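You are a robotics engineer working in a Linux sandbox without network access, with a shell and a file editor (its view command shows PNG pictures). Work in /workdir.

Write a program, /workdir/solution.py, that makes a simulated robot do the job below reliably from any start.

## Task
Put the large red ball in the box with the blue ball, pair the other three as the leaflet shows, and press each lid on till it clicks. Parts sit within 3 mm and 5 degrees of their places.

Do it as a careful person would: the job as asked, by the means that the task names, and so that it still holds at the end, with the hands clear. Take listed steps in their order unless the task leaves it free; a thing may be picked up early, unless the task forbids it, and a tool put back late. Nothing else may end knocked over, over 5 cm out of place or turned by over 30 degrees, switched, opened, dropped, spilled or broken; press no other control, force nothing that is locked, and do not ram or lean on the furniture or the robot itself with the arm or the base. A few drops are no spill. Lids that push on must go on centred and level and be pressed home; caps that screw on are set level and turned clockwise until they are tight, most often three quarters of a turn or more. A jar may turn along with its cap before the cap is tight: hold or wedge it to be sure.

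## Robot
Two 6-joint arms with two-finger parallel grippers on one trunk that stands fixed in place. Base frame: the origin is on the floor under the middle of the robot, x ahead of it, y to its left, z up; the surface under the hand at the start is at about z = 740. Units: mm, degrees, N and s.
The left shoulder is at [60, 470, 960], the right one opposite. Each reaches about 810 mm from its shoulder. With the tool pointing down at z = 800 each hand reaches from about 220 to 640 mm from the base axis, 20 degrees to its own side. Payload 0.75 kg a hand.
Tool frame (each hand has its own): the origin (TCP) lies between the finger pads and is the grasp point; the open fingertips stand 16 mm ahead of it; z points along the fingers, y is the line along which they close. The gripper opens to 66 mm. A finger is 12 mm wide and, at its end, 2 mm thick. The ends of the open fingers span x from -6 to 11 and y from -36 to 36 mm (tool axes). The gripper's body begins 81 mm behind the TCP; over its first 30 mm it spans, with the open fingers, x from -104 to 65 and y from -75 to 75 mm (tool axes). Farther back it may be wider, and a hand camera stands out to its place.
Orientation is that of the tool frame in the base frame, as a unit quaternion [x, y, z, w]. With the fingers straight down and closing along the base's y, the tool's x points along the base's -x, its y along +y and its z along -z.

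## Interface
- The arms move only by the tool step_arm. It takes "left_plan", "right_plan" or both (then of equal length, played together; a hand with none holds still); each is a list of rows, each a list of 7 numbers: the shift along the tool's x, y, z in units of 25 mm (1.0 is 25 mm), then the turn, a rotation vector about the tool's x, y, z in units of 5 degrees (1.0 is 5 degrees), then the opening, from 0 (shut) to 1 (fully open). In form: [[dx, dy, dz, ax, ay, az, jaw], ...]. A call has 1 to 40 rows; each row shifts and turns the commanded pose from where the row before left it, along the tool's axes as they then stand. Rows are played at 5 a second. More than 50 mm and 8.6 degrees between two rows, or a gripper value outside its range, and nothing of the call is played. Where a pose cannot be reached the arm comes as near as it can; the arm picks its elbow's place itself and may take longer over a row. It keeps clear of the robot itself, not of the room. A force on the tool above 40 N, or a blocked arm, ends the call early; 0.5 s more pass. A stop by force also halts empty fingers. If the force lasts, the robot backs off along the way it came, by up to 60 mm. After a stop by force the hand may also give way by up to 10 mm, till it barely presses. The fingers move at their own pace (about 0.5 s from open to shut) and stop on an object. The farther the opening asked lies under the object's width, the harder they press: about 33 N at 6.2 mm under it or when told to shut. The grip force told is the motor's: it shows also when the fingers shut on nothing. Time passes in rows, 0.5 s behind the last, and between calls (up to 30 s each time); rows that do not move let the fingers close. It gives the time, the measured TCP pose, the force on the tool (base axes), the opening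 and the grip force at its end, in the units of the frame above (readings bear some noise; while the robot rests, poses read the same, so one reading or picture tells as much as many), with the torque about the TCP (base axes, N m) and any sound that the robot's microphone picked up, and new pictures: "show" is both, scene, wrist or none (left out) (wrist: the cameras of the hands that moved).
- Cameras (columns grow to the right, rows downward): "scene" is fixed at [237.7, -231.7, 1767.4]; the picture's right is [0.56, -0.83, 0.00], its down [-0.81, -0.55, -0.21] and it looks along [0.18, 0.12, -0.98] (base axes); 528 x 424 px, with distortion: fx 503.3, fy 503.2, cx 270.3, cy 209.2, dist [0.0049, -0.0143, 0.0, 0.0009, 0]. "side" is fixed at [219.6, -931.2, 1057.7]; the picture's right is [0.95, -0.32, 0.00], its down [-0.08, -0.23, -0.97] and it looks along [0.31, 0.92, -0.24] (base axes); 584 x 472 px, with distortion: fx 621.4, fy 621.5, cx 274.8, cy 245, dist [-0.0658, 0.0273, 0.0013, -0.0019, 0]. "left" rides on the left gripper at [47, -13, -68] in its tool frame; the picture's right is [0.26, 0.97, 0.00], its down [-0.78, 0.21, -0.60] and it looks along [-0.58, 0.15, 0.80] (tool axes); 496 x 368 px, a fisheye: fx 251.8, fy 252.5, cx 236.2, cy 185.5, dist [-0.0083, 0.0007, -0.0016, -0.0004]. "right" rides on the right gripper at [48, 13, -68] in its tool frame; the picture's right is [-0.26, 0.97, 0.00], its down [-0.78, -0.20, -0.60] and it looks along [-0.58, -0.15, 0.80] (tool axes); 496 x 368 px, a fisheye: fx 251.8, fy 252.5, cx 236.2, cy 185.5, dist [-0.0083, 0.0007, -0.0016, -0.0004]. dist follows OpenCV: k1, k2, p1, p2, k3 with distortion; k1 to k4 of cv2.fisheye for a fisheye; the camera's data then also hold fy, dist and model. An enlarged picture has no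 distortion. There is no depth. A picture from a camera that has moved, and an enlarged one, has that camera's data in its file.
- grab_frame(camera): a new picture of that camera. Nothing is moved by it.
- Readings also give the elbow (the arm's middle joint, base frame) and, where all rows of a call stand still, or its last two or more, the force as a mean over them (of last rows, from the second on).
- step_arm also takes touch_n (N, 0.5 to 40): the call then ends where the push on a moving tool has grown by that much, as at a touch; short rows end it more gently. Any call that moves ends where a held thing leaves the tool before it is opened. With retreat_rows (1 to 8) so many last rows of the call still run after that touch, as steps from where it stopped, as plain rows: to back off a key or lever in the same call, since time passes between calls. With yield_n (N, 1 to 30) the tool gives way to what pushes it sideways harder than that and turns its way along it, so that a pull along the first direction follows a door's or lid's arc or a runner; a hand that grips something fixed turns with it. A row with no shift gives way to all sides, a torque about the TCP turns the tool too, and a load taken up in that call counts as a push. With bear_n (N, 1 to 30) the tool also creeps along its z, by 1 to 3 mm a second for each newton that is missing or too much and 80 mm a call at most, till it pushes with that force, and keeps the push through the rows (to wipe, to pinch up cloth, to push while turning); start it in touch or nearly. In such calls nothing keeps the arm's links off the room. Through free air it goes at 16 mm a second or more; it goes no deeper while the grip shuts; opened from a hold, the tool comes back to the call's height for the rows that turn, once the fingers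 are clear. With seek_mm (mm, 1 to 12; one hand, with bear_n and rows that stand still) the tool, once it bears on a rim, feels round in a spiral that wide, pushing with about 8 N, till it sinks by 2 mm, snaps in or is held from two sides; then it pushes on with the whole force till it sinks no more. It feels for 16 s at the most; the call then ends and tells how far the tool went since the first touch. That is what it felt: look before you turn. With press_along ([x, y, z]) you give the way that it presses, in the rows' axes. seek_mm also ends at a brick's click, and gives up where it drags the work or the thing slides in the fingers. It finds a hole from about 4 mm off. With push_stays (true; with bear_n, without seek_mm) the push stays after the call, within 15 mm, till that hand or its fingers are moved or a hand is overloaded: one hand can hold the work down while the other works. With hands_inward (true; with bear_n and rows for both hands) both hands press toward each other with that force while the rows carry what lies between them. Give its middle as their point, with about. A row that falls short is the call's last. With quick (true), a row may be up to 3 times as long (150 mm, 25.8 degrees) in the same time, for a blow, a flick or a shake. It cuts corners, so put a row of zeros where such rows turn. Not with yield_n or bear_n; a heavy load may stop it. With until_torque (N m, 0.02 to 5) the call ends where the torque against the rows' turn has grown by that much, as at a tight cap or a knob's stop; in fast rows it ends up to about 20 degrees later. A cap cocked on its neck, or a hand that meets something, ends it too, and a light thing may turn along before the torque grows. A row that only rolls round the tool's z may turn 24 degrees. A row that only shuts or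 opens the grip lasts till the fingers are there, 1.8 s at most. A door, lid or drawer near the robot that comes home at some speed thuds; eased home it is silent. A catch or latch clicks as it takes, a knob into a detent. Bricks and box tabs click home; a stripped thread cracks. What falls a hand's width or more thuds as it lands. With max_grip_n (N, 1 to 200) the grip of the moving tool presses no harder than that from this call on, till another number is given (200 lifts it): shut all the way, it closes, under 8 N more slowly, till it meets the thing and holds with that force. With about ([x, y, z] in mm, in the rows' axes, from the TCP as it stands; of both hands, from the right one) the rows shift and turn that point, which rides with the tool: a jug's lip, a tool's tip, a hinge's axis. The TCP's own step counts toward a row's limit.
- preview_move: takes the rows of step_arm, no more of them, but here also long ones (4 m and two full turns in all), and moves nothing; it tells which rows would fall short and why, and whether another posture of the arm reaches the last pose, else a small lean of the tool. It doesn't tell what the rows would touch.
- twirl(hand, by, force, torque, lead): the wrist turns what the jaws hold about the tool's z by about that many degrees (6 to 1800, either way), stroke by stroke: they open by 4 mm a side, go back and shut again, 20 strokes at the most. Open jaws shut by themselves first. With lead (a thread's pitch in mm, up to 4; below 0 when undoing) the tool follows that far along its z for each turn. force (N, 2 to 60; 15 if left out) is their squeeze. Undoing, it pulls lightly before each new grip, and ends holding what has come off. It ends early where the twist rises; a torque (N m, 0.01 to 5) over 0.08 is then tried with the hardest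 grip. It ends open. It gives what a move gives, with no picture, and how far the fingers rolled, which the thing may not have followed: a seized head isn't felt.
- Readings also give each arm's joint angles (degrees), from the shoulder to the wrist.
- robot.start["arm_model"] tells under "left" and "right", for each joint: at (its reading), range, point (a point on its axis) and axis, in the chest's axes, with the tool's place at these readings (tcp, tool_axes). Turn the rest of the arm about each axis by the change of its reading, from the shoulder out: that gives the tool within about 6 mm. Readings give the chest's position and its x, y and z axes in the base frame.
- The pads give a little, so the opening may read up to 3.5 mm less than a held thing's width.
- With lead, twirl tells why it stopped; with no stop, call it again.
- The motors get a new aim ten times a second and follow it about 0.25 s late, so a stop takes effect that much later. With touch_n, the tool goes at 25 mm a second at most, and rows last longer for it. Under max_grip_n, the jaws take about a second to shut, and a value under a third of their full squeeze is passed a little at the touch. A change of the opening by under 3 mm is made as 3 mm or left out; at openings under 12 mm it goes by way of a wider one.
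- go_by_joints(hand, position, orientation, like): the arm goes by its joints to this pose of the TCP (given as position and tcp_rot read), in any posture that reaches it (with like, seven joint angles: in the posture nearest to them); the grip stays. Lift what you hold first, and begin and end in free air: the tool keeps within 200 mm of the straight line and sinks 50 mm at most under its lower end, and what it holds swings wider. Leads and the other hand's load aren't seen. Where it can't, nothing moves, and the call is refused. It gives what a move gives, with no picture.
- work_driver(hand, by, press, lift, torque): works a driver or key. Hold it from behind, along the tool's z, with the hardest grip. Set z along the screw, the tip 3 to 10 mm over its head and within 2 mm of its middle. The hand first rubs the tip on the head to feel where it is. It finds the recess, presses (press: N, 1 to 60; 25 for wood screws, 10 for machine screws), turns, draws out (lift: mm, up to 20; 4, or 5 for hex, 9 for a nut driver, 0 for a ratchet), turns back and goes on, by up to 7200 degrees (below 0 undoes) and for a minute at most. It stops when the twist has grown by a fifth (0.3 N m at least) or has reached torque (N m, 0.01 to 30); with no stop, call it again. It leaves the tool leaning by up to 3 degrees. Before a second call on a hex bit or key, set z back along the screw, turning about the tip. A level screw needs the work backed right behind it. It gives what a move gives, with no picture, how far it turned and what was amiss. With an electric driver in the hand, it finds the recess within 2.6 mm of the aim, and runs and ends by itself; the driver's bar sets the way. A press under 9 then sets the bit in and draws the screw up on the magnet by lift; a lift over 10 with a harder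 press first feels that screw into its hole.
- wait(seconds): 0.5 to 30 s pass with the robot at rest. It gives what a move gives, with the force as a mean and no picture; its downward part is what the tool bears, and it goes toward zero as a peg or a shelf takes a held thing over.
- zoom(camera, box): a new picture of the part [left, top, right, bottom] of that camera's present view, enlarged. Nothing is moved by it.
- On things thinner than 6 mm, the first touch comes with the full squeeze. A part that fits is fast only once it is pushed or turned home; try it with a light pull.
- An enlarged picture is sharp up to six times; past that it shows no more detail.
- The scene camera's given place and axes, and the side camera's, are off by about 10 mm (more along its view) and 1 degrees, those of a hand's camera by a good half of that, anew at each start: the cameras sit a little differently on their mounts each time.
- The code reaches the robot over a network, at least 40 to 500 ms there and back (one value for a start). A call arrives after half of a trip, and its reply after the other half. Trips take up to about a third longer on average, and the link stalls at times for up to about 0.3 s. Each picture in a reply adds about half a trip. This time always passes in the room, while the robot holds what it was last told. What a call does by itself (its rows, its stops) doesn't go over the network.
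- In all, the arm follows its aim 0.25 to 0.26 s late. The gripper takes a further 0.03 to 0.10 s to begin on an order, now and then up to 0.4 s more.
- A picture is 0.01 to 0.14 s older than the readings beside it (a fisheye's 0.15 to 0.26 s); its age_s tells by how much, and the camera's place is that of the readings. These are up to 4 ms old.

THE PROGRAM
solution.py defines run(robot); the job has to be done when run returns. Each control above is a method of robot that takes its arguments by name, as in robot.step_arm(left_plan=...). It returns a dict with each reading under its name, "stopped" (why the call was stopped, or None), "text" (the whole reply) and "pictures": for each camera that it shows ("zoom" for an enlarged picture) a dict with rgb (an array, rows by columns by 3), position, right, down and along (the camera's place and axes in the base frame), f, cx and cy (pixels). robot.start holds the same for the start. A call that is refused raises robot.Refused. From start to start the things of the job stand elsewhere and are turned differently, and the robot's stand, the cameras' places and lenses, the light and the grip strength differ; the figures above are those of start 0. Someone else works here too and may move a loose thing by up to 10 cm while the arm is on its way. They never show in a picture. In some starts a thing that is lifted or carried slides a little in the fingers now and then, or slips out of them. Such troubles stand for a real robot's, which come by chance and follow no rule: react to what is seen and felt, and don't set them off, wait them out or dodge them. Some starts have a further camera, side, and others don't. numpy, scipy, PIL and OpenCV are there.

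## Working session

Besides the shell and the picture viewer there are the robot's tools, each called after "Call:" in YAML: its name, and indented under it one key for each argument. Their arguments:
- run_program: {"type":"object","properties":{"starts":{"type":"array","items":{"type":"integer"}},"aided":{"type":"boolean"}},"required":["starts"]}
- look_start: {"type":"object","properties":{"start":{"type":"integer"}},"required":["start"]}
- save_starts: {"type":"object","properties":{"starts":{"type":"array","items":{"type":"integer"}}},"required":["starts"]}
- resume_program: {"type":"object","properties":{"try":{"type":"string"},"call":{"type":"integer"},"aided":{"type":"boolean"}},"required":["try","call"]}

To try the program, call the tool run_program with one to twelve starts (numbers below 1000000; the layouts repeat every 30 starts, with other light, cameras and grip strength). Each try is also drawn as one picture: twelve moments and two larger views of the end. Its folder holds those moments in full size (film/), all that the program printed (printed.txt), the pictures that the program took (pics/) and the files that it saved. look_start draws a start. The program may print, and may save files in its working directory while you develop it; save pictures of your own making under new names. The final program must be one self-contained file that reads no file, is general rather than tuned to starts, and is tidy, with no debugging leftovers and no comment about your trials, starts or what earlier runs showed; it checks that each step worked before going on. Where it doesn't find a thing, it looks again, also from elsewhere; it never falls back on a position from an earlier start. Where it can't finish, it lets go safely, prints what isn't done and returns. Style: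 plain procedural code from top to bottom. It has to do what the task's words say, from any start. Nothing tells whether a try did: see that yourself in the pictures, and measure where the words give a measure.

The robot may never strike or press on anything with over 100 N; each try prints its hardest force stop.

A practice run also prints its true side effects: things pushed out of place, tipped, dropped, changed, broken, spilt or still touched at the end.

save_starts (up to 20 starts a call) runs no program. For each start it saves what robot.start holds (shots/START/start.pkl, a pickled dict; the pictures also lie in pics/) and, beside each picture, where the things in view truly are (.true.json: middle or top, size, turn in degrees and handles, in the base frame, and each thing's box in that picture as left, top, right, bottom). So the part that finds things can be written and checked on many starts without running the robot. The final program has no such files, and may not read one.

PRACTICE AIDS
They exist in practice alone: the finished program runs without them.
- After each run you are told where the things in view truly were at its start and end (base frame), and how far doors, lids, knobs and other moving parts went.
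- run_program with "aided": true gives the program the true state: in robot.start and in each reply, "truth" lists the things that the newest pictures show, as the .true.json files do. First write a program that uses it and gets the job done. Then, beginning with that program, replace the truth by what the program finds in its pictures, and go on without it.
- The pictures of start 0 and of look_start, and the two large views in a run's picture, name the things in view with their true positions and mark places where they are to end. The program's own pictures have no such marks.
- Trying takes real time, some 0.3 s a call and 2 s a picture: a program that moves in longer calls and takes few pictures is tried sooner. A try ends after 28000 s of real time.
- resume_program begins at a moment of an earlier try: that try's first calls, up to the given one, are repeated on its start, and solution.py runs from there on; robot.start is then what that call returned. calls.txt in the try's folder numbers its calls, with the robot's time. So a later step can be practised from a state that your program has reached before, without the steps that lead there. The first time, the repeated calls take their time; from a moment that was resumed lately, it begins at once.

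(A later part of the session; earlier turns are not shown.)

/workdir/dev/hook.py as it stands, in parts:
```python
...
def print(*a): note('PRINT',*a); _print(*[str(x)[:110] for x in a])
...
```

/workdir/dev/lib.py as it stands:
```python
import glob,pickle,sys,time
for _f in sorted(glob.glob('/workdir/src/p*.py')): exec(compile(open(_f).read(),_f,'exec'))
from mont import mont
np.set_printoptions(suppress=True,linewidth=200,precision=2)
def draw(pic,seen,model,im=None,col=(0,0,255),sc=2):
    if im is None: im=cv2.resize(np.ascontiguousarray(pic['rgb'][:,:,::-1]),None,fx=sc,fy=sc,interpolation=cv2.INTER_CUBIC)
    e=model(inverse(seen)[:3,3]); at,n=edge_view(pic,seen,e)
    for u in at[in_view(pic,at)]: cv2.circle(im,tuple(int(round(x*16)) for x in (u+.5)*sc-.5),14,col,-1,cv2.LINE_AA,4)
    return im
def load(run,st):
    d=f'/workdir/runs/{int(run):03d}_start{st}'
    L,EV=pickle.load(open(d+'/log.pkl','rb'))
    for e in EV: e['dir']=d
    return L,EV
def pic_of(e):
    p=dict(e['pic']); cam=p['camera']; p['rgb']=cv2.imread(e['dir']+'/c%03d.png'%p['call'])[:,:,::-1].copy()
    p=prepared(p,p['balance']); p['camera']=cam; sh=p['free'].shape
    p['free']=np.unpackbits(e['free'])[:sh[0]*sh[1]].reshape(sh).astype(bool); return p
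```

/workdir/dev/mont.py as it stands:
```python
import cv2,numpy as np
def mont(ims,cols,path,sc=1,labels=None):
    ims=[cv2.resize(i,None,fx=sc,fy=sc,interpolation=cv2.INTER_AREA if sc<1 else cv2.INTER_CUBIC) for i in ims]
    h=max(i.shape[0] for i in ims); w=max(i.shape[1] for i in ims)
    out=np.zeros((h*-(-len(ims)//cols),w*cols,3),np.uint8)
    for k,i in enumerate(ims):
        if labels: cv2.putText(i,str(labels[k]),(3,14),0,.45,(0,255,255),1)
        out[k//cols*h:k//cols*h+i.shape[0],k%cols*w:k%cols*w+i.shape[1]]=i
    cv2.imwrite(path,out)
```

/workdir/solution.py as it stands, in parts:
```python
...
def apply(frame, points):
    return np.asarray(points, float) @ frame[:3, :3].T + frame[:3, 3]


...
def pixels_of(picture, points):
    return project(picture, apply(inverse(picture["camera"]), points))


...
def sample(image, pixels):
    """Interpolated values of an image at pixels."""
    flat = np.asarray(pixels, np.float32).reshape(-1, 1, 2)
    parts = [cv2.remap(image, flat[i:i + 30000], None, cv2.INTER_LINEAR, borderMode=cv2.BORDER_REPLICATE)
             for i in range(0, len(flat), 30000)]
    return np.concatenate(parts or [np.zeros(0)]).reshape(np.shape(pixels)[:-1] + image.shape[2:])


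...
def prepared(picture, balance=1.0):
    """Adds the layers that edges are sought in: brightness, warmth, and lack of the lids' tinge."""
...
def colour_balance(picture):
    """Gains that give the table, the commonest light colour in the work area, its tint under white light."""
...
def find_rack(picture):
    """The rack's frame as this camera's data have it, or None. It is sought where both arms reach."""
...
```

Call:
run_program:
  starts: [1044,1045,1046,1047,1048,1049,1050,1051,1052]

```text
start 1044: the program ran to its end; ended at 854 s after 339 calls; force stops 0; side effects: none; picture: runs/049_start1044/film.png
truly, at the start (base frame, mm): sample box middle [535.0, 180.0, 759.0], turned -90.0 degrees; large ball middle [552.0, 180.0, 763.0], turned -90.0 degrees; sample box middle [535.0, 100.0, 759.0], turned -90.0 degrees; large ball middle [552.0, 100.0, 763.0], turned -90.0 degrees; sample box middle [535.0, 20.0, 759.0], turned -90.0 degrees; large ball middle [552.0, 20.0, 763.0], turned -90.0 degrees; sample box middle [535.0, -60.0, 759.0], turned -90.0 degrees; large ball middle [552.0, -60.0, 763.0], turned -90.0 degrees; large ball middle [439.0, 170.0, 751.0], turned 7.0 degrees; large ball middle [411.0, 330.0, 751.0], turned -80.0 degrees; large ball middle [490.0, 265.0, 751.0], turned 56.0 degrees; large ball middle [481.0, 381.0, 751.0], turned -79.0 degrees; box lid middle [403.0, 15.0, 749.0], turned -72.0 degrees; box lid middle [421.0, -102.0, 749.0], turned -5.0 degrees; box lid middle [715.0, -180.0, 749.0], turned 77.0 degrees; box lid middle [508.0, -198.0, 749.0], turned -93.0 degrees
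truly, at the end (base frame, mm): sample box middle [535.0, 180.0, 759.0], turned -90.0 degrees; large ball middle [552.0, 180.0, 763.0], turned -90.0 degrees; sample box middle [535.0, 100.0, 759.0], turned -90.0 degrees; large ball middle [551.0, 100.0, 763.0], turned -90.0 degrees; sample box middle [535.0, 20.0, 759.0], turned -90.0 degrees; large ball middle [551.0, 20.0, 763.0], turned -90.0 degrees; sample box middle [535.0, -60.0, 759.0], turned -90.0 degrees; large ball middle [551.0, -60.0, 763.0], turned -89.0 degrees; large ball middle [519.0, 180.0, 763.0], turned -142.0 degrees; large ball middle [518.0, 100.0, 763.0], turned 128.0 degrees; large ball middle [518.0, 20.0, 763.0], turned -150.0 degrees; large ball middle [518.0, -60.0, 763.0], turned 69.0 degrees; box lid middle [535.0, 100.0, 772.0], turned -90.0 degrees; box lid middle [535.0, 20.0, 773.0], turned -90.0 degrees; box lid middle [535.0, 180.0, 772.0], turned -90.0 degrees; box lid middle [535.0, -60.0, 772.0], turned -90.0 degrees

start 1045: the program ran to its end; ended at 909 s after 347 calls; force stops 0; side effects: none; picture: runs/049_start1045/film.png
truly, at the start (base frame, mm): sample box middle [485.0, 130.0, 759.0], turned -90.0 degrees; large ball middle [502.0, 130.0, 763.0], turned -90.0 degrees; sample box middle [485.0, 50.0, 759.0], turned -90.0 degrees; large ball middle [502.0, 50.0, 763.0], turned -90.0 degrees; sample box middle [485.0, -30.0, 759.0], turned -90.0 degrees; large ball middle [502.0, -30.0, 763.0], turned -90.0 degrees; sample box middle [485.0, -110.0, 759.0], turned -90.0 degrees; large ball middle [502.0, -110.0, 763.0], turned -90.0 degrees; large ball middle [571.0, -77.0, 751.0], turned -138.0 degrees; large ball middle [411.0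, 86.0, 759.0], turned 129.0 degrees; large ball middle [483.0, -201.0, 751.0], turned -38.0 degrees; large ball middle [318.0, 219.0, 759.0], turned -146.0 degrees; box lid middle [344.0, -28.0, 749.0], turned 164.0 degrees; box lid middle [301.0, -136.0, 749.0], turned -101.0 degrees; box lid middle [316.0, -237.0, 749.0], turned 104.0 degrees; box lid middle [567.0, -239.0, 749.0], turned 19.0 degrees
truly, at the end (base frame, mm): sample box middle [485.0, 131.0, 759.0], turned -90.0 degrees; large ball middle [501.0, 130.0, 763.0], turned -90.0 degrees; sample box middle [485.0, 50.0, 759.0], turned -90.0 degrees; large ball middle [502.0, 50.0, 763.0], turned -90.0 degrees; sample box middle [485.0, -30.0, 759.0], turned -90.0 degrees; large ball middle [502.0, -30.0, 763.0], turned -90.0 degrees; sample box middle [485.0, -110.0, 759.0], turned -90.0 degrees; large ball middle [501.0, -110.0, 763.0], turned -90.0 degrees; large ball middle [467.0, 130.0, 763.0], turned 78.0 degrees; large ball middle [469.0, 50.0, 763.0], turned -84.0 degrees; large ball middle [469.0, -30.0, 763.0], turned 127.0 degrees; large ball middle [469.0, -109.0, 763.0], turned 5.0 degrees; box lid middle [485.0, 131.0, 772.0], turned -90.0 degrees; box lid middle [485.0, -110.0, 772.0], turned 90.0 degrees; box lid middle [485.0, 50.0, 772.0], turned -90.0 degrees; box lid middle [485.0, -30.0, 772.0], turned -90.0 degrees

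start 1046: the program ran to its end; ended at 891 s after 336 calls; force stops 0; side effects: none; picture: runs/049_start1046/film.png
truly, at the start (base frame, mm): sample box middle [535.0, 180.0, 759.0], turned -90.0 degrees; large ball middle [551.0, 180.0, 763.0], turned -90.0 degrees; sample box middle [535.0, 100.0, 759.0], turned -90.0 degrees; large ball middle [551.0, 100.0, 763.0], turned -90.0 degrees; sample box middle [535.0, 20.0, 759.0], turned -90.0 degrees; large ball middle [551.0, 20.0, 763.0], turned -90.0 degrees; sample box middle [535.0, -60.0, 759.0], turned -90.0 degrees; large ball middle [552.0, -60.0, 763.0], turned -90.0 degrees; large ball middle [498.0, 327.0, 751.0], turned -173.0 degrees; large ball middle [478.0, 275.0, 751.0], turned 164.0 degrees; large ball middle [324.0, 43.0, 751.0], turned -1.0 degrees; large ball middle [619.0, 34.0, 751.0], turned -1.0 degrees; box lid middle [394.0, 24.0, 749.0], turned -107.0 degrees; box lid middle [405.0, -108.0, 749.0], turned -76.0 degrees; box lid middle [317.0, -167.0, 749.0], turned -176.0 degrees; box lid middle [550.0, -195.0, 749.0], turned -139.0 degrees
truly, at the end (base frame, mm): sample box middle [535.0, 181.0, 759.0], turned -90.0 degrees; large ball middle [551.0, 181.0, 763.0], turned -90.0 degrees; sample box middle [535.0, 101.0, 759.0], turned -90.0 degrees; large ball middle [552.0, 101.0, 763.0], turned -90.0 degrees; sample box middle [535.0, 21.0, 759.0], turned -90.0 degrees; large ball middle [551.0, 21.0, 763.0], turned -90.0 degrees; sample box middle [535.0, -60.0, 759.0], turned -90.0 degrees; large ball middle [551.0, -60.0, 763.0], turned -90.0 degrees; large ball middle [519.0, 180.0, 763.0], turned 38.0 degrees; large ball middle [518.0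, 102.0, 763.0], turned 19.0 degrees; large ball middle [518.0, 21.0, 763.0], turned -60.0 degrees; large ball middle [518.0, -61.0, 763.0], turned -11.0 degrees; box lid middle [535.0, 181.0, 772.0], turned -90.0 degrees; box lid middle [535.0, -60.0, 772.0], turned -90.0 degrees; box lid middle [535.0, 101.0, 772.0], turned -90.0 degrees; box lid middle [534.0, 20.0, 773.0], turned -90.0 degrees

start 1047: the program ran to its end; ended at 793 s after 330 calls; force stops 0; side effects: none; picture: runs/049_start1047/film.png
truly, at the start (base frame, mm): sample box middle [485.0, 180.0, 759.0], turned -90.0 degrees; large ball middle [502.0, 180.0, 763.0], turned -90.0 degrees; sample box middle [485.0, 100.0, 759.0], turned -90.0 degrees; large ball middle [502.0, 100.0, 763.0], turned -90.0 degrees; sample box middle [485.0, 20.0, 759.0], turned -90.0 degrees; large ball middle [502.0, 20.0, 763.0], turned -90.0 degrees; sample box middle [485.0, -60.0, 759.0], turned -90.0 degrees; large ball middle [502.0, -60.0, 763.0], turned -90.0 degrees; large ball middle [439.0, 281.0, 751.0], turned 48.0 degrees; large ball middle [573.0, 132.0, 751.0], turned -39.0 degrees; large ball middle [413.0, 8.0, 759.0], turned -23.0 degrees; large ball middle [270.0, 132.0, 751.0], turned -154.0 degrees; box lid middle [312.0, 41.0, 749.0], turned 87.0 degrees; box lid middle [321.0, -75.0, 749.0], turned 81.0 degrees; box lid middle [323.0, -181.0, 749.0], turned 81.0 degrees; box lid middle [462.0, -174.0, 749.0], turned 59.0 degrees
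truly, at the end (base frame, mm): sample box middle [485.0, 180.0, 759.0], turned -90.0 degrees; large ball middle [501.0, 180.0, 763.0], turned -90.0 degrees; sample box middle [485.0, 100.0, 759.0], turned -90.0 degrees; large ball middle [502.0, 99.0, 763.0], turned -90.0 degrees; sample box middle [485.0, 20.0, 759.0], turned -90.0 degrees; large ball middle [502.0, 20.0, 763.0], turned -90.0 degrees; sample box middle [485.0, -60.0, 759.0], turned -90.0 degrees; large ball middle [501.0, -61.0, 763.0], turned -90.0 degrees; large ball middle [468.0, 180.0, 763.0], turned -99.0 degrees; large ball middle [469.0, 100.0, 763.0], turned 52.0 degrees; large ball middle [469.0, 19.0, 763.0], turned 39.0 degrees; large ball middle [468.0, -60.0, 763.0], turned -1.0 degrees; box lid middle [484.0, 181.0, 773.0], turned -90.0 degrees; box lid middle [485.0, 100.0, 772.0], turned 90.0 degrees; box lid middle [486.0, 20.0, 773.0], turned -90.0 degrees; box lid middle [485.0, -60.0, 772.0], turned -90.0 degrees

start 1048: the program ran to its end; ended at 786 s after 329 calls; force stops 0; side effects: none; picture: runs/049_start1048/film.png
truly, at the start (base frame, mm): sample box middle [485.0, 30.0, 759.0], turned -90.0 degrees; large ball middle [502.0, 30.0, 763.0], turned -90.0 degrees; sample box middle [485.0, -50.0, 759.0], turned -90.0 degrees; large ball middle [502.0, -50.0, 763.0], turned -90.0 degrees; sample box middle [485.0, -130.0, 759.0], turned -90.0 degrees; large ball middle [502.0, -130.0, 763.0], turned -90.0 degrees; sample box middle [485.0, -210.0, 759.0], turned -90.0 degrees; large ball middle [502.0, -210.0, 763.0], turned -90.0 degrees; large ball middle [558.0, -316.0, 751.0], turned -70.0 degrees; large ball middle [422.0,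 104.0, 751.0], turned 4.0 degrees; large ball middle [325.0, 94.0, 757.0], turned 24.0 degrees; large ball middle [345.0, 243.0, 751.0], turned 31.0 degrees; box lid middle [330.0, -132.0, 749.0], turned 26.0 degrees; box lid middle [331.0, -243.0, 749.0], turned -105.0 degrees; box lid middle [305.0, -319.0, 749.0], turned 87.0 degrees; box lid middle [404.0, -356.0, 749.0], turned -20.0 degrees
truly, at the end (base frame, mm): sample box middle [485.0, 30.0, 759.0], turned -90.0 degrees; large ball middle [501.0, 30.0, 763.0], turned -90.0 degrees; sample box middle [485.0, -50.0, 759.0], turned -90.0 degrees; large ball middle [501.0, -51.0, 763.0], turned -90.0 degrees; sample box middle [485.0, -130.0, 759.0], turned -90.0 degrees; large ball middle [501.0, -130.0, 763.0], turned -90.0 degrees; sample box middle [485.0, -210.0, 759.0], turned -90.0 degrees; large ball middle [501.0, -210.0, 763.0], turned -90.0 degrees; large ball middle [469.0, 29.0, 763.0], turned 138.0 degrees; large ball middle [468.0, -49.0, 763.0], turned 167.0 degrees; large ball middle [469.0, -130.0, 763.0], turned -53.0 degrees; large ball middle [468.0, -210.0, 763.0], turned -176.0 degrees; box lid middle [485.0, 30.0, 772.0], turned -90.0 degrees; box lid middle [485.0, -130.0, 772.0], turned 90.0 degrees; box lid middle [485.0, -50.0, 772.0], turned -90.0 degrees; box lid middle [485.0, -210.0, 773.0], turned -90.0 degrees

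start 1049: the program ran to its end; ended at 871 s after 319 calls; force stops 0; side effects: none; picture: runs/049_start1049/film.png
truly, at the start (base frame, mm): sample box middle [535.0, 130.0, 759.0], turned -90.0 degrees; large ball middle [552.0, 130.0, 763.0], turned -90.0 degrees; sample box middle [535.0, 50.0, 759.0], turned -90.0 degrees; large ball middle [552.0, 50.0, 763.0], turned -90.0 degrees; sample box middle [535.0, -30.0, 759.0], turned -90.0 degrees; large ball middle [552.0, -30.0, 763.0], turned -90.0 degrees; sample box middle [535.0, -110.0, 759.0], turned -90.0 degrees; large ball middle [552.0, -110.0, 763.0], turned -90.0 degrees; large ball middle [439.0, 227.0, 751.0], turned -78.0 degrees; large ball middle [463.0, 92.0, 759.0], turned -114.0 degrees; large ball middle [500.0, 224.0, 751.0], turned -132.0 degrees; large ball middle [322.0, -106.0, 751.0], turned -25.0 degrees; box lid middle [372.0, -26.0, 749.0], turned -82.0 degrees; box lid middle [395.0, -136.0, 749.0], turned 160.0 degrees; box lid middle [389.0, -247.0, 749.0], turned 39.0 degrees; box lid middle [600.0, -237.0, 749.0], turned -132.0 degrees
truly, at the end (base frame, mm): sample box middle [535.0, 130.0, 759.0], turned -90.0 degrees; large ball middle [551.0, 130.0, 763.0], turned -90.0 degrees; sample box middle [535.0, 50.0, 759.0], turned -90.0 degrees; large ball middle [551.0, 50.0, 763.0], turned -90.0 degrees; sample box middle [535.0, -30.0, 759.0], turned -90.0 degrees; large ball middle [551.0, -30.0, 763.0], turned -90.0 degrees; sample box middle [535.0, -110.0, 759.0], turned -90.0 degrees; large ball middle [552.0, -110.0, 763.0], turned -89.0 degrees; large ball middle [518.0, 130.0, 763.0], turned 130.0 degrees; large ball middle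 [518.0, 51.0, 763.0], turned 38.0 degrees; large ball middle [519.0, -30.0, 763.0], turned 21.0 degrees; large ball middle [518.0, -110.0, 763.0], turned 122.0 degrees; box lid middle [535.0, 130.0, 772.0], turned -90.0 degrees; box lid middle [535.0, -30.0, 772.0], turned 90.0 degrees; box lid middle [535.0, -110.0, 772.0], turned -90.0 degrees; box lid middle [535.0, 50.0, 772.0], turned 90.0 degrees

start 1050: the program ran to its end; ended at 967 s after 372 calls; force stops 0; side effects: none; picture: runs/049_start1050/film.png
truly, at the start (base frame, mm): sample box middle [485.0, 30.0, 759.0], turned -90.0 degrees; large ball middle [502.0, 30.0, 763.0], turned -90.0 degrees; sample box middle [485.0, -50.0, 759.0], turned -90.0 degrees; large ball middle [502.0, -50.0, 763.0], turned -90.0 degrees; sample box middle [485.0, -130.0, 759.0], turned -90.0 degrees; large ball middle [502.0, -130.0, 763.0], turned -90.0 degrees; sample box middle [485.0, -210.0, 759.0], turned -90.0 degrees; large ball middle [502.0, -210.0, 763.0], turned -90.0 degrees; large ball middle [326.0, -252.0, 751.0], turned 107.0 degrees; large ball middle [266.0, -34.0, 751.0], turned -162.0 degrees; large ball middle [393.0, -124.0, 751.0], turned -92.0 degrees; large ball middle [416.0, 63.0, 759.0], turned 115.0 degrees; box lid middle [492.0, 176.0, 749.0], turned -94.0 degrees; box lid middle [320.0, -156.0, 749.0], turned -69.0 degrees; box lid middle [413.0, -344.0, 749.0], turned 77.0 degrees; box lid middle [529.0, -318.0, 749.0], turned 5.0 degrees
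truly, at the end (base frame, mm): sample box middle [485.0, 30.0, 759.0], turned -90.0 degrees; large ball middle [502.0, 30.0, 763.0], turned -90.0 degrees; sample box middle [485.0, -50.0, 759.0], turned -90.0 degrees; large ball middle [501.0, -51.0, 763.0], turned -90.0 degrees; sample box middle [485.0, -130.0, 759.0], turned -90.0 degrees; large ball middle [502.0, -129.0, 763.0], turned -90.0 degrees; sample box middle [485.0, -210.0, 759.0], turned -90.0 degrees; large ball middle [501.0, -210.0, 763.0], turned -90.0 degrees; large ball middle [469.0, 30.0, 763.0], turned -45.0 degrees; large ball middle [468.0, -50.0, 763.0], turned 173.0 degrees; large ball middle [469.0, -129.0, 763.0], turned 59.0 degrees; large ball middle [469.0, -210.0, 763.0], turned -135.0 degrees; box lid middle [485.0, 30.0, 773.0], turned -90.0 degrees; box lid middle [485.0, -50.0, 772.0], turned 90.0 degrees; box lid middle [485.0, -130.0, 772.0], turned -90.0 degrees; box lid middle [485.0, -210.0, 772.0], turned 90.0 degrees

start 1051: the program ran to its end; ended at 927 s after 327 calls; force stops 0; side effects: none; picture: runs/049_start1051/film.png
truly, at the start (base frame, mm): sample box middle [485.0, 130.0, 759.0], turned -90.0 degrees; large ball middle [501.0, 130.0, 763.0], turned -90.0 degrees; sample box middle [485.0, 50.0, 759.0], turned -90.0 degrees; large ball middle [501.0, 50.0, 763.0], turned -90.0 degrees; sample box middle [485.0, -30.0, 759.0], turned -90.0 degrees; large ball middle [502.0, -30.0, 763.0], turned -90.0 degrees; sample box middle [485.0, -110.0, 759.0], turned -90.0 degrees; large ball middle [502.0, -110.0, 763.0], turned -90.0 degrees; large ball middle [439.0, 345.0, 751.0], turned -19.0 degrees; large ball middle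 [496.0, 291.0, 751.0], turned -35.0 degrees; large ball middle [330.0, 309.0, 751.0], turned 21.0 degrees; large ball middle [317.0, 10.0, 751.0], turned -18.0 degrees; box lid middle [288.0, -23.0, 749.0], turned -169.0 degrees; box lid middle [371.0, -47.0, 749.0], turned -91.0 degrees; box lid middle [308.0, -135.0, 749.0], turned -35.0 degrees; box lid middle [506.0, -260.0, 749.0], turned -127.0 degrees
truly, at the end (base frame, mm): sample box middle [485.0, 130.0, 759.0], turned -90.0 degrees; large ball middle [501.0, 130.0, 763.0], turned -90.0 degrees; sample box middle [485.0, 50.0, 759.0], turned -90.0 degrees; large ball middle [501.0, 51.0, 763.0], turned -90.0 degrees; sample box middle [485.0, -30.0, 759.0], turned -90.0 degrees; large ball middle [501.0, -30.0, 763.0], turned -90.0 degrees; sample box middle [485.0, -110.0, 759.0], turned -90.0 degrees; large ball middle [501.0, -110.0, 763.0], turned -90.0 degrees; large ball middle [468.0, 130.0, 763.0], turned -172.0 degrees; large ball middle [468.0, 50.0, 763.0], turned 171.0 degrees; large ball middle [467.0, -31.0, 763.0], turned 173.0 degrees; large ball middle [469.0, -110.0, 763.0], turned 100.0 degrees; box lid middle [485.0, -30.0, 772.0], turned 90.0 degrees; box lid middle [485.0, 131.0, 773.0], turned -90.0 degrees; box lid middle [485.0, -110.0, 772.0], turned 90.0 degrees; box lid middle [485.0, 50.0, 773.0], turned 90.0 degrees

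start 1052: the program ran to its end; ended at 819 s after 323 calls; force stops 0; side effects: none; picture: runs/049_start1052/film.png
truly, at the start (base frame, mm): sample box middle [485.0, 230.0, 759.0], turned -90.0 degrees; large ball middle [502.0, 230.0, 763.0], turned -90.0 degrees; sample box middle [485.0, 150.0, 759.0], turned -90.0 degrees; large ball middle [502.0, 150.0, 763.0], turned -90.0 degrees; sample box middle [485.0, 70.0, 759.0], turned -90.0 degrees; large ball middle [502.0, 70.0, 763.0], turned -90.0 degrees; sample box middle [485.0, -10.0, 759.0], turned -90.0 degrees; large ball middle [502.0, -10.0, 763.0], turned -90.0 degrees; large ball middle [601.0, 136.0, 751.0], turned 173.0 degrees; large ball middle [456.0, 318.0, 751.0], turned 45.0 degrees; large ball middle [310.0, 66.0, 751.0], turned -170.0 degrees; large ball middle [297.0, -34.0, 751.0], turned -11.0 degrees; box lid middle [508.0, -143.0, 749.0], turned -99.0 degrees; box lid middle [371.0, 15.0, 749.0], turned -9.0 degrees; box lid middle [322.0, -145.0, 749.0], turned -24.0 degrees; box lid middle [421.0, -109.0, 749.0], turned 176.0 degrees
truly, at the end (base frame, mm): sample box middle [485.0, 230.0, 759.0], turned -90.0 degrees; large ball middle [501.0, 230.0, 763.0], turned -90.0 degrees; sample box middle [485.0, 150.0, 759.0], turned -90.0 degrees; large ball middle [501.0, 150.0, 763.0], turned -90.0 degrees; sample box middle [485.0, 70.0, 759.0], turned -90.0 degrees; large ball middle [501.0, 71.0, 763.0], turned -90.0 degrees; sample box middle [485.0, -11.0, 759.0], turned -90.0 degrees; large ball middle [501.0, -11.0, 763.0], turned -90.0 degrees; large ball middle [468.0, 231.0, 763.0], turned -141.0 degrees; large ball middle [468.0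, 151.0, 763.0], turned -101.0 degrees; large ball middle [468.0, 70.0, 763.0], turned 41.0 degrees; large ball middle [468.0, -11.0, 763.0], turned -164.0 degrees; box lid middle [485.0, -11.0, 772.0], turned -90.0 degrees; box lid middle [485.0, 230.0, 772.0], turned 90.0 degrees; box lid middle [485.0, 150.0, 772.0], turned 90.0 degrees; box lid middle [485.0, 70.0, 772.0], turned -90.0 degrees
```

Call:
run_program:
  starts: [1053,1054,1055,1056,1057,1058,1059,1060,1061]

```text
start 1053: the program ran to its end; ended at 775 s after 316 calls; force stops 0; side effects: none; picture: runs/050_start1053/film.png
truly, at the start (base frame, mm): sample box middle [485.0, 30.0, 759.0], turned -90.0 degrees; large ball middle [501.0, 30.0, 763.0], turned -90.0 degrees; sample box middle [485.0, -50.0, 759.0], turned -90.0 degrees; large ball middle [502.0, -50.0, 763.0], turned -90.0 degrees; sample box middle [485.0, -130.0, 759.0], turned -90.0 degrees; large ball middle [502.0, -130.0, 763.0], turned -90.0 degrees; sample box middle [485.0, -210.0, 759.0], turned -90.0 degrees; large ball middle [502.0, -210.0, 763.0], turned -90.0 degrees; large ball middle [505.0, -322.0, 751.0], turned 42.0 degrees; large ball middle [328.0, 181.0, 751.0], turned -160.0 degrees; large ball middle [345.0, -153.0, 751.0], turned -54.0 degrees; large ball middle [273.0, -31.0, 751.0], turned -112.0 degrees; box lid middle [357.0, -108.0, 749.0], turned -96.0 degrees; box lid middle [306.0, -214.0, 749.0], turned 121.0 degrees; box lid middle [457.0, -352.0, 749.0], turned -104.0 degrees; box lid middle [585.0, -137.0, 749.0], turned 5.0 degrees
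truly, at the end (base frame, mm): sample box middle [485.0, 30.0, 759.0], turned -90.0 degrees; large ball middle [501.0, 30.0, 763.0], turned -90.0 degrees; sample box middle [485.0, -50.0, 759.0], turned -90.0 degrees; large ball middle [501.0, -50.0, 763.0], turned -90.0 degrees; sample box middle [485.0, -130.0, 759.0], turned -90.0 degrees; large ball middle [502.0, -130.0, 763.0], turned -90.0 degrees; sample box middle [485.0, -210.0, 759.0], turned -90.0 degrees; large ball middle [501.0, -210.0, 763.0], turned -90.0 degrees; large ball middle [469.0, 31.0, 763.0], turned -154.0 degrees; large ball middle [468.0, -50.0, 763.0], turned -7.0 degrees; large ball middle [469.0, -130.0, 763.0], turned 17.0 degrees; large ball middle [468.0, -210.0, 763.0], turned 53.0 degrees; box lid middle [484.0, -210.0, 773.0], turned -90.0 degrees; box lid middle [485.0, -130.0, 772.0], turned 90.0 degrees; box lid middle [485.0, -50.0, 772.0], turned 90.0 degrees; box lid middle [485.0, 30.0, 773.0], turned -90.0 degrees
Trying again: a lid is not where it was

start 1054: the program ran to its end; ended at 869 s after 354 calls; force stops 0; side effects: none; picture: runs/050_start1054/film.png
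truly, at the start (base frame, mm): sample box middle [535.0, 80.0, 759.0], turned -90.0 degrees; large ball middle [551.0, 80.0, 763.0], turned -90.0 degrees; sample box middle [535.0, 0.0, 759.0], turned -90.0 degrees; large ball middle [552.0, 0.0, 763.0], turned -90.0 degrees; sample box middle [535.0, -80.0, 759.0], turned -90.0 degrees; large ball middle [552.0, -80.0, 763.0], turned -90.0 degrees; sample box middle [535.0, -160.0, 759.0], turned -90.0 degrees; large ball middle [552.0, -160.0, 763.0], turned -90.0 degrees; large ball middle [424.0, 24.0, 757.0], turned -26.0 degrees; large ball middle [452.0, 251.0, 751.0], turned -119.0 degrees; large ball middle [393.0, 143.0, 757.0], turned -180.0 degrees; large ball middle [527.0, 192.0, 751.0], turned -171.0 degrees; box lid middle [411.0, -83.0, 749.0], turned -85.0 degrees; box lid middle [434.0, -236.0, 749.0], turned 130.0 degrees; box lid middle [334.0, -313.0, 749.0], turned 97.0 degrees; box lid middle [594.0, -322.0, 749.0], turned -112.0 degrees
truly, at the end (base frame, mm): sample box middle [535.0, 80.0, 759.0], turned -90.0 degrees; large ball middle [551.0, 80.0, 763.0], turned -90.0 degrees; sample box middle [535.0, 0.0, 759.0], turned -90.0 degrees; large ball middle [551.0, 0.0, 763.0], turned -90.0 degrees; sample box middle [535.0, -80.0, 759.0], turned -90.0 degrees; large ball middle [551.0, -80.0, 763.0], turned -90.0 degrees; sample box middle [535.0, -160.0, 759.0], turned -90.0 degrees; large ball middle [551.0, -160.0, 763.0], turned -90.0 degrees; large ball middle [518.0, 80.0, 763.0], turned 82.0 degrees; large ball middle [519.0, -1.0, 763.0], turned 34.0 degrees; large ball middle [517.0, -81.0, 763.0], turned 75.0 degrees; large ball middle [518.0, -160.0, 763.0], turned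 -20.0 degrees; box lid middle [535.0, 80.0, 772.0], turned 90.0 degrees; box lid middle [534.0, -160.0, 773.0], turned -90.0 degrees; box lid middle [535.0, 0.0, 772.0], turned -90.0 degrees; box lid middle [535.0, -80.0, 772.0], turned -90.0 degrees

start 1055: the program ran to its end; ended at 750 s after 314 calls; force stops 0; side effects: none; picture: runs/050_start1055/film.png
truly, at the start (base frame, mm): sample box middle [485.0, 30.0, 759.0], turned -90.0 degrees; large ball middle [502.0, 30.0, 763.0], turned -90.0 degrees; sample box middle [485.0, -50.0, 759.0], turned -90.0 degrees; large ball middle [502.0, -50.0, 763.0], turned -90.0 degrees; sample box middle [485.0, -130.0, 759.0], turned -90.0 degrees; large ball middle [502.0, -130.0, 763.0], turned -90.0 degrees; sample box middle [485.0, -210.0, 759.0], turned -90.0 degrees; large ball middle [502.0, -210.0, 763.0], turned -90.0 degrees; large ball middle [444.0, -316.0, 751.0], turned 76.0 degrees; large ball middle [396.0, 82.0, 751.0], turned 102.0 degrees; large ball middle [586.0, -35.0, 751.0], turned -177.0 degrees; large ball middle [307.0, -125.0, 751.0], turned -99.0 degrees; box lid middle [467.0, 183.0, 749.0], turned 16.0 degrees; box lid middle [334.0, -230.0, 749.0], turned 138.0 degrees; box lid middle [569.0, -218.0, 749.0], turned 9.0 degrees; box lid middle [542.0, -322.0, 749.0], turned -22.0 degrees
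truly, at the end (base frame, mm): sample box middle [485.0, 30.0, 759.0], turned -90.0 degrees; large ball middle [501.0, 30.0, 763.0], turned -90.0 degrees; sample box middle [485.0, -50.0, 759.0], turned -90.0 degrees; large ball middle [501.0, -50.0, 763.0], turned -90.0 degrees; sample box middle [484.0, -130.0, 759.0], turned -90.0 degrees; large ball middle [501.0, -131.0, 763.0], turned -90.0 degrees; sample box middle [485.0, -210.0, 759.0], turned -90.0 degrees; large ball middle [501.0, -210.0, 763.0], turned -90.0 degrees; large ball middle [467.0, 30.0, 763.0], turned -72.0 degrees; large ball middle [468.0, -51.0, 763.0], turned -110.0 degrees; large ball middle [468.0, -131.0, 763.0], turned -90.0 degrees; large ball middle [468.0, -210.0, 763.0], turned 52.0 degrees; box lid middle [485.0, 30.0, 772.0], turned -90.0 degrees; box lid middle [484.0, -131.0, 773.0], turned -90.0 degrees; box lid middle [485.0, -50.0, 772.0], turned -90.0 degrees; box lid middle [485.0, -210.0, 772.0], turned 90.0 degrees

start 1056: the program ran to its end; ended at 826 s after 316 calls; force stops 0; side effects: none; picture: runs/050_start1056/film.png
truly, at the start (base frame, mm): sample box middle [485.0, 80.0, 759.0], turned -90.0 degrees; large ball middle [501.0, 80.0, 763.0], turned -90.0 degrees; sample box middle [485.0, 0.0, 759.0], turned -90.0 degrees; large ball middle [502.0, 0.0, 763.0], turned -90.0 degrees; sample box middle [485.0, -80.0, 759.0], turned -90.0 degrees; large ball middle [502.0, -80.0, 763.0], turned -90.0 degrees; sample box middle [485.0, -160.0, 759.0], turned -90.0 degrees; large ball middle [502.0, -160.0, 763.0], turned -90.0 degrees; large ball middle [381.0, 99.0, 751.0], turned 151.0 degrees; large ball middle [359.0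, 267.0, 751.0], turned 122.0 degrees; large ball middle [276.0, -104.0, 751.0], turned 132.0 degrees; large ball middle [556.0, -176.0, 751.0], turned 163.0 degrees; box lid middle [356.0, -91.0, 749.0], turned -71.0 degrees; box lid middle [340.0, -211.0, 749.0], turned -61.0 degrees; box lid middle [305.0, -313.0, 749.0], turned -65.0 degrees; box lid middle [546.0, -287.0, 749.0], turned 174.0 degrees
truly, at the end (base frame, mm): sample box middle [485.0, 80.0, 759.0], turned -90.0 degrees; large ball middle [502.0, 80.0, 763.0], turned -90.0 degrees; sample box middle [485.0, 0.0, 759.0], turned -90.0 degrees; large ball middle [501.0, 0.0, 763.0], turned -90.0 degrees; sample box middle [485.0, -80.0, 759.0], turned -90.0 degrees; large ball middle [501.0, -80.0, 763.0], turned -90.0 degrees; sample box middle [485.0, -160.0, 759.0], turned -90.0 degrees; large ball middle [501.0, -161.0, 763.0], turned -90.0 degrees; large ball middle [469.0, 79.0, 763.0], turned -71.0 degrees; large ball middle [468.0, 0.0, 763.0], turned -90.0 degrees; large ball middle [468.0, -81.0, 763.0], turned -82.0 degrees; large ball middle [468.0, -160.0, 763.0], turned 130.0 degrees; box lid middle [484.0, -161.0, 773.0], turned 90.0 degrees; box lid middle [485.0, -80.0, 773.0], turned 90.0 degrees; box lid middle [485.0, 80.0, 773.0], turned 90.0 degrees; box lid middle [485.0, 0.0, 772.0], turned -90.0 degrees

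start 1057: the program ran to its end; ended at 869 s after 350 calls; force stops 0; side effects: none; picture: runs/050_start1057/film.png
truly, at the start (base frame, mm): sample box middle [535.0, 130.0, 759.0], turned -90.0 degrees; large ball middle [552.0, 130.0, 763.0], turned -90.0 degrees; sample box middle [535.0, 50.0, 759.0], turned -90.0 degrees; large ball middle [552.0, 50.0, 763.0], turned -90.0 degrees; sample box middle [535.0, -30.0, 759.0], turned -90.0 degrees; large ball middle [552.0, -30.0, 763.0], turned -90.0 degrees; sample box middle [535.0, -110.0, 759.0], turned -90.0 degrees; large ball middle [552.0, -110.0, 763.0], turned -90.0 degrees; large ball middle [608.0, -59.0, 751.0], turned -149.0 degrees; large ball middle [323.0, 24.0, 751.0], turned 6.0 degrees; large ball middle [377.0, 15.0, 757.0], turned -68.0 degrees; large ball middle [298.0, 129.0, 751.0], turned 116.0 degrees; box lid middle [352.0, -42.0, 749.0], turned -90.0 degrees; box lid middle [409.0, -135.0, 749.0], turned -93.0 degrees; box lid middle [460.0, -232.0, 749.0], turned -15.0 degrees; box lid middle [548.0, -234.0, 749.0], turned 22.0 degrees
truly, at the end (base frame, mm): sample box middle [534.0, 131.0, 759.0], turned -90.0 degrees; large ball middle [551.0, 131.0, 763.0], turned -90.0 degrees; sample box middle [535.0, 50.0, 759.0], turned -90.0 degrees; large ball middle [551.0, 50.0, 763.0], turned -90.0 degrees; sample box middle [535.0, -30.0, 759.0], turned -90.0 degrees; large ball middle [551.0, -30.0, 763.0], turned -90.0 degrees; sample box middle [535.0, -110.0, 759.0], turned -90.0 degrees; large ball middle [551.0, -110.0, 763.0], turned -90.0 degrees; large ball middle [519.0, 131.0, 763.0], turned 35.0 degrees; large ball middle [518.0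, 52.0, 763.0], turned 157.0 degrees; large ball middle [519.0, -30.0, 763.0], turned -67.0 degrees; large ball middle [518.0, -110.0, 763.0], turned -154.0 degrees; box lid middle [534.0, 131.0, 772.0], turned -90.0 degrees; box lid middle [535.0, 50.0, 773.0], turned 90.0 degrees; box lid middle [534.0, -110.0, 773.0], turned 90.0 degrees; box lid middle [535.0, -30.0, 772.0], turned -90.0 degrees

start 1058: the program ran to its end; ended at 735 s after 303 calls; force stops 0; side effects: none; picture: runs/050_start1058/film.png
truly, at the start (base frame, mm): sample box middle [435.0, 130.0, 759.0], turned -90.0 degrees; large ball middle [452.0, 130.0, 763.0], turned -90.0 degrees; sample box middle [435.0, 50.0, 759.0], turned -90.0 degrees; large ball middle [452.0, 50.0, 763.0], turned -90.0 degrees; sample box middle [435.0, -30.0, 759.0], turned -90.0 degrees; large ball middle [452.0, -30.0, 763.0], turned -90.0 degrees; sample box middle [435.0, -110.0, 759.0], turned -90.0 degrees; large ball middle [452.0, -110.0, 763.0], turned -90.0 degrees; large ball middle [396.0, 300.0, 751.0], turned 162.0 degrees; large ball middle [289.0, -70.0, 751.0], turned 141.0 degrees; large ball middle [331.0, 140.0, 757.0], turned 15.0 degrees; large ball middle [311.0, 189.0, 757.0], turned -44.0 degrees; box lid middle [500.0, 255.0, 749.0], turned 101.0 degrees; box lid middle [315.0, -169.0, 749.0], turned -93.0 degrees; box lid middle [300.0, -8.0, 749.0], turned 87.0 degrees; box lid middle [338.0, -245.0, 749.0], turned 98.0 degrees
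truly, at the end (base frame, mm): sample box middle [435.0, 130.0, 759.0], turned -90.0 degrees; large ball middle [451.0, 130.0, 763.0], turned -90.0 degrees; sample box middle [435.0, 50.0, 759.0], turned -90.0 degrees; large ball middle [451.0, 50.0, 763.0], turned -90.0 degrees; sample box middle [435.0, -30.0, 759.0], turned -90.0 degrees; large ball middle [451.0, -30.0, 763.0], turned -90.0 degrees; sample box middle [435.0, -110.0, 759.0], turned -90.0 degrees; large ball middle [451.0, -110.0, 763.0], turned -90.0 degrees; large ball middle [418.0, 131.0, 763.0], turned 10.0 degrees; large ball middle [417.0, 50.0, 763.0], turned -12.0 degrees; large ball middle [418.0, -30.0, 763.0], turned 168.0 degrees; large ball middle [418.0, -111.0, 763.0], turned 99.0 degrees; box lid middle [435.0, 50.0, 772.0], turned -90.0 degrees; box lid middle [435.0, -30.0, 772.0], turned 90.0 degrees; box lid middle [435.0, 130.0, 772.0], turned 90.0 degrees; box lid middle [435.0, -110.0, 772.0], turned 90.0 degrees

start 1059: the program ran to its end; ended at 991 s after 371 calls; force stops 0; side effects: none; picture: runs/050_start1059/film.png
truly, at the start (base frame, mm): sample box middle [485.0, 130.0, 759.0], turned -90.0 degrees; large ball middle [501.0, 130.0, 763.0], turned -90.0 degrees; sample box middle [485.0, 50.0, 759.0], turned -90.0 degrees; large ball middle [501.0, 50.0, 763.0], turned -90.0 degrees; sample box middle [485.0, -30.0, 759.0], turned -90.0 degrees; large ball middle [502.0, -30.0, 763.0], turned -90.0 degrees; sample box middle [485.0, -110.0, 759.0], turned -90.0 degrees; large ball middle [502.0, -110.0, 763.0], turned -90.0 degrees; large ball middle [379.0, -260.0, 751.0], turned -81.0 degrees; large ball middle [350.0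, 274.0, 751.0], turned 87.0 degrees; large ball middle [500.0, 224.0, 751.0], turned 98.0 degrees; large ball middle [569.0, 177.0, 751.0], turned 94.0 degrees; box lid middle [316.0, -8.0, 749.0], turned -85.0 degrees; box lid middle [360.0, -164.0, 749.0], turned 92.0 degrees; box lid middle [288.0, -250.0, 749.0], turned -9.0 degrees; box lid middle [572.0, -244.0, 749.0], turned -65.0 degrees
truly, at the end (base frame, mm): sample box middle [485.0, 131.0, 759.0], turned -90.0 degrees; large ball middle [501.0, 131.0, 763.0], turned -90.0 degrees; sample box middle [485.0, 51.0, 759.0], turned -90.0 degrees; large ball middle [501.0, 51.0, 763.0], turned -90.0 degrees; sample box middle [485.0, -30.0, 759.0], turned -90.0 degrees; large ball middle [501.0, -30.0, 763.0], turned -90.0 degrees; sample box middle [485.0, -110.0, 759.0], turned -90.0 degrees; large ball middle [501.0, -110.0, 763.0], turned -90.0 degrees; large ball middle [468.0, 130.0, 763.0], turned 142.0 degrees; large ball middle [469.0, 50.0, 763.0], turned -122.0 degrees; large ball middle [469.0, -31.0, 763.0], turned -114.0 degrees; large ball middle [468.0, -110.0, 763.0], turned -123.0 degrees; box lid middle [485.0, 131.0, 772.0], turned 90.0 degrees; box lid middle [484.0, -111.0, 773.0], turned -90.0 degrees; box lid middle [485.0, -30.0, 772.0], turned 90.0 degrees; box lid middle [485.0, 51.0, 772.0], turned 90.0 degrees

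start 1060: the program ran to its end; ended at 803 s after 331 calls; force stops 0; side effects: none; picture: runs/050_start1060/film.png
truly, at the start (base frame, mm): sample box middle [485.0, 130.0, 759.0], turned -90.0 degrees; large ball middle [502.0, 130.0, 763.0], turned -90.0 degrees; sample box middle [485.0, 50.0, 759.0], turned -90.0 degrees; large ball middle [502.0, 50.0, 763.0], turned -90.0 degrees; sample box middle [485.0, -30.0, 759.0], turned -90.0 degrees; large ball middle [502.0, -30.0, 763.0], turned -90.0 degrees; sample box middle [485.0, -110.0, 759.0], turned -90.0 degrees; large ball middle [502.0, -110.0, 763.0], turned -90.0 degrees; large ball middle [557.0, 251.0, 751.0], turned 137.0 degrees; large ball middle [395.0, -41.0, 751.0], turned -48.0 degrees; large ball middle [591.0, 163.0, 751.0], turned -113.0 degrees; large ball middle [300.0, 340.0, 751.0], turned 2.0 degrees; box lid middle [608.0, -233.0, 749.0], turned -137.0 degrees; box lid middle [307.0, -15.0, 749.0], turned 71.0 degrees; box lid middle [583.0, -110.0, 749.0], turned 164.0 degrees; box lid middle [310.0, -257.0, 749.0], turned 69.0 degrees
truly, at the end (base frame, mm): sample box middle [485.0, 130.0, 759.0], turned -90.0 degrees; large ball middle [502.0, 130.0, 763.0], turned -90.0 degrees; sample box middle [485.0, 50.0, 759.0], turned -90.0 degrees; large ball middle [502.0, 50.0, 763.0], turned -90.0 degrees; sample box middle [485.0, -30.0, 759.0], turned -90.0 degrees; large ball middle [502.0, -30.0, 763.0], turned -90.0 degrees; sample box middle [485.0, -110.0, 759.0], turned -90.0 degrees; large ball middle [501.0, -111.0, 763.0], turned -90.0 degrees; large ball middle [468.0, 130.0, 763.0], turned -15.0 degrees; large ball middle [469.0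, 52.0, 763.0], turned 158.0 degrees; large ball middle [469.0, -30.0, 763.0], turned -142.0 degrees; large ball middle [468.0, -110.0, 763.0], turned 143.0 degrees; box lid middle [485.0, -30.0, 772.0], turned -90.0 degrees; box lid middle [485.0, 130.0, 772.0], turned 90.0 degrees; box lid middle [485.0, 50.0, 772.0], turned -90.0 degrees; box lid middle [485.0, -110.0, 772.0], turned -90.0 degrees

start 1061: the program ran to its end; ended at 759 s after 322 calls; force stops 0; side effects: none; picture: runs/050_start1061/film.png
truly, at the start (base frame, mm): sample box middle [435.0, 80.0, 759.0], turned -90.0 degrees; large ball middle [452.0, 80.0, 763.0], turned -90.0 degrees; sample box middle [435.0, 0.0, 759.0], turned -90.0 degrees; large ball middle [452.0, 0.0, 763.0], turned -90.0 degrees; sample box middle [435.0, -80.0, 759.0], turned -90.0 degrees; large ball middle [452.0, -80.0, 763.0], turned -90.0 degrees; sample box middle [435.0, -160.0, 759.0], turned -90.0 degrees; large ball middle [452.0, -160.0, 763.0], turned -90.0 degrees; large ball middle [526.0, -6.0, 751.0], turned 113.0 degrees; large ball middle [272.0, 277.0, 751.0], turned -134.0 degrees; large ball middle [485.0, 158.0, 751.0], turned 59.0 degrees; large ball middle [436.0, 141.0, 757.0], turned -34.0 degrees; box lid middle [295.0, -63.0, 749.0], turned -105.0 degrees; box lid middle [293.0, -173.0, 749.0], turned -72.0 degrees; box lid middle [301.0, -280.0, 749.0], turned -18.0 degrees; box lid middle [463.0, -288.0, 749.0], turned -2.0 degrees
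truly, at the end (base frame, mm): sample box middle [435.0, 80.0, 759.0], turned -90.0 degrees; large ball middle [451.0, 80.0, 763.0], turned -90.0 degrees; sample box middle [435.0, 0.0, 759.0], turned -90.0 degrees; large ball middle [451.0, 0.0, 763.0], turned -90.0 degrees; sample box middle [435.0, -80.0, 759.0], turned -90.0 degrees; large ball middle [452.0, -80.0, 763.0], turned -90.0 degrees; sample box middle [435.0, -160.0, 759.0], turned -90.0 degrees; large ball middle [451.0, -160.0, 763.0], turned -90.0 degrees; large ball middle [418.0, 80.0, 763.0], turned -7.0 degrees; large ball middle [419.0, -1.0, 763.0], turned 20.0 degrees; large ball middle [419.0, -81.0, 763.0], turned -147.0 degrees; large ball middle [418.0, -161.0, 763.0], turned 42.0 degrees; box lid middle [435.0, 80.0, 772.0], turned -90.0 degrees; box lid middle [436.0, -80.0, 773.0], turned -90.0 degrees; box lid middle [435.0, -160.0, 773.0], turned -90.0 degrees; box lid middle [435.0, 0.0, 772.0], turned -90.0 degrees
```

```bash
cd /workdir && ls runs/050_start1061/film | tr '\n' ' '; cat > tmp/end.py <<'EOF'
import sys,json,os; sys.path.insert(0,'/workdir/dev')
exec(open('/workdir/dev/lib.py').read())
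ims=[];labs=[];re=[];rl=[]
for d in sorted(glob.glob('runs/04[89]_*')+glob.glob('runs/050_*')):
    fs=sorted(glob.glob(d+'/pics/*.png')); sc=[f for f in fs if 'scene' in f]
    p=json.load(open(sc[1][:-3]+'json')); p['rgb']=cv2.imread(sc[1])[:,:,::-1].copy(); p=prepared(p,colour_balance(p)); r=find_rack(p)
    film=[cv2.imread(f) for f in sorted(glob.glob(d+'/film/*.png'))]; film=[i for i in film if i.shape==p['rgb'].shape]
    x,y=np.mgrid[55:-55:-1.,165:-165:-1.]
    ims.append(np.uint8(np.clip(sample(np.float32(film[-1]),pixels_of(p,apply(r,np.dstack([x,y,0*x+25]))))*1.35,0,255))); labs.append(d[-4:])
    if open(d+'/printed.txt').read().strip():
        for a,b,c in zip(fs,fs[1:],fs[2:]):
            if 'scene' in a and 'scene' in c and ('left' in b or 'right' in b): re+=[cv2.imread(f) for f in (a,b,c)]; rl+=[d[-4:]+' '+os.path.basename(f) for f in (a,b,c)]
mont(ims,5,'tmp/m.png',1,labs); mont(re,3,'tmp/m2.png',.8,rl)
EOF
python tmp/end.py; md5sum solution.py runs/050_start1061/solution.py; cat runs/04[89]_*/printed.txt runs/050_*/printed.txt
```

```text
00_0s.png 01_54s.png 02_111s.png 03_159s.png 04_230s.png 05_326s.png 06_409s.png 07_418s.png 08_494s.png 09_553s.png 10_676s.png 11_759s.png a07e6f102a6b08c6dfda82a3e6fdd4ef  solution.py
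a07e6f102a6b08c6dfda82a3e6fdd4ef  runs/050_start1061/solution.py
Trying again: a lid is not where it was
Trying again: a lid is not where it was
Trying again: a lid is not where it was
Traceback (most recent call last):
  File "/workdir/tmp/end.py", line 9, in <module>
    ims.append(np.uint8(np.clip(sample(np.float32(film[-1]),pixels_of(p,apply(r,np.dstack([x,y,0*x+25]))))*1.35,0,255))); labs.append(d[-4:])
                                                  ~~~~^^^^
IndexError: list index out of range
```

View /workdir/tmp/m.png

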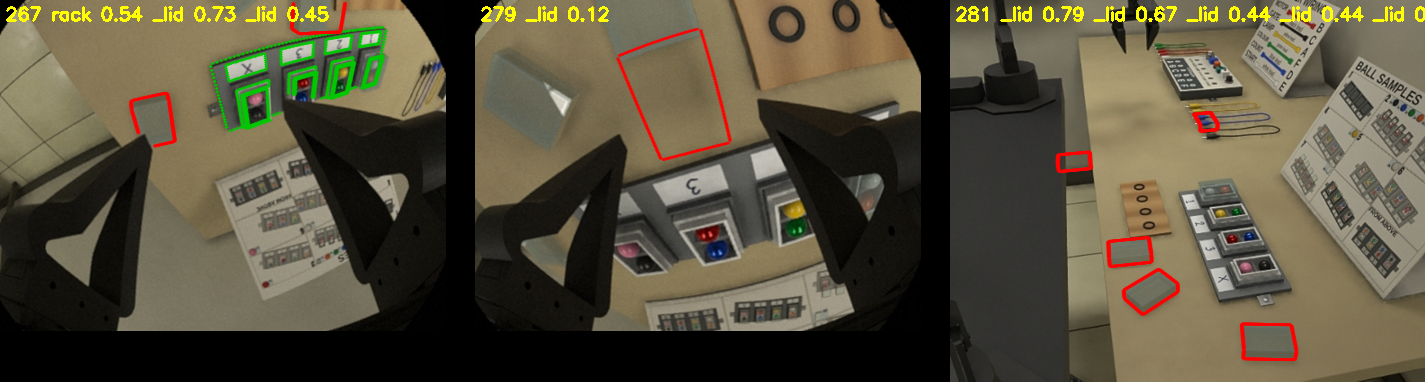

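View /workdir/tmp/m2.png

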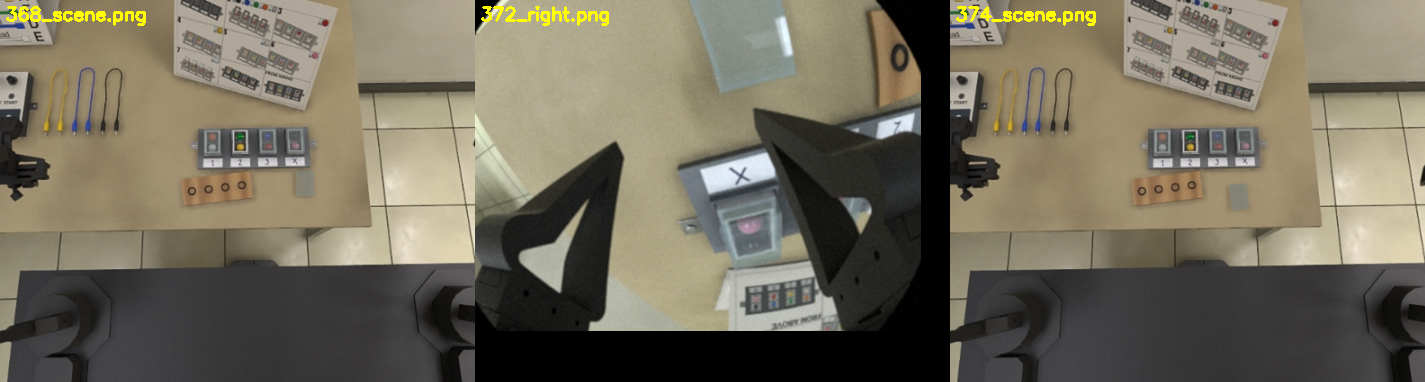

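```bash
cd /workdir && python -c "
import cv2;print(cv2.imread('runs/050_start1061/film/11_759s.png').shape)" && sed -i "s/film=\[i for i in film if i.shape==p\['rgb'\].shape\]/film=[cv2.resize(i,p['rgb'].shape[1::-1]) for i in film]/" tmp/end.py && python tmp/end.py && echo made
```

```text
(400, 640, 3)
made
```

```bash
cd /workdir && python - <<'EOF'
s=open('tmp/end.py').read()
s=s.replace("film=[cv2.resize(i,p['rgb'].shape[1::-1]) for i in film]","H,W=p['rgb'].shape[:2]; k=min(400/H,640/W); h,w=round(H*k),round(W*k); film=[cv2.resize(i[(400-h)//2:(400+h)//2,(640-w)//2:(640+w)//2],(W,H)) for i in film]")
open('tmp/end.py','w').write(s)
EOF
python tmp/end.py && echo made
```

```text
made
```

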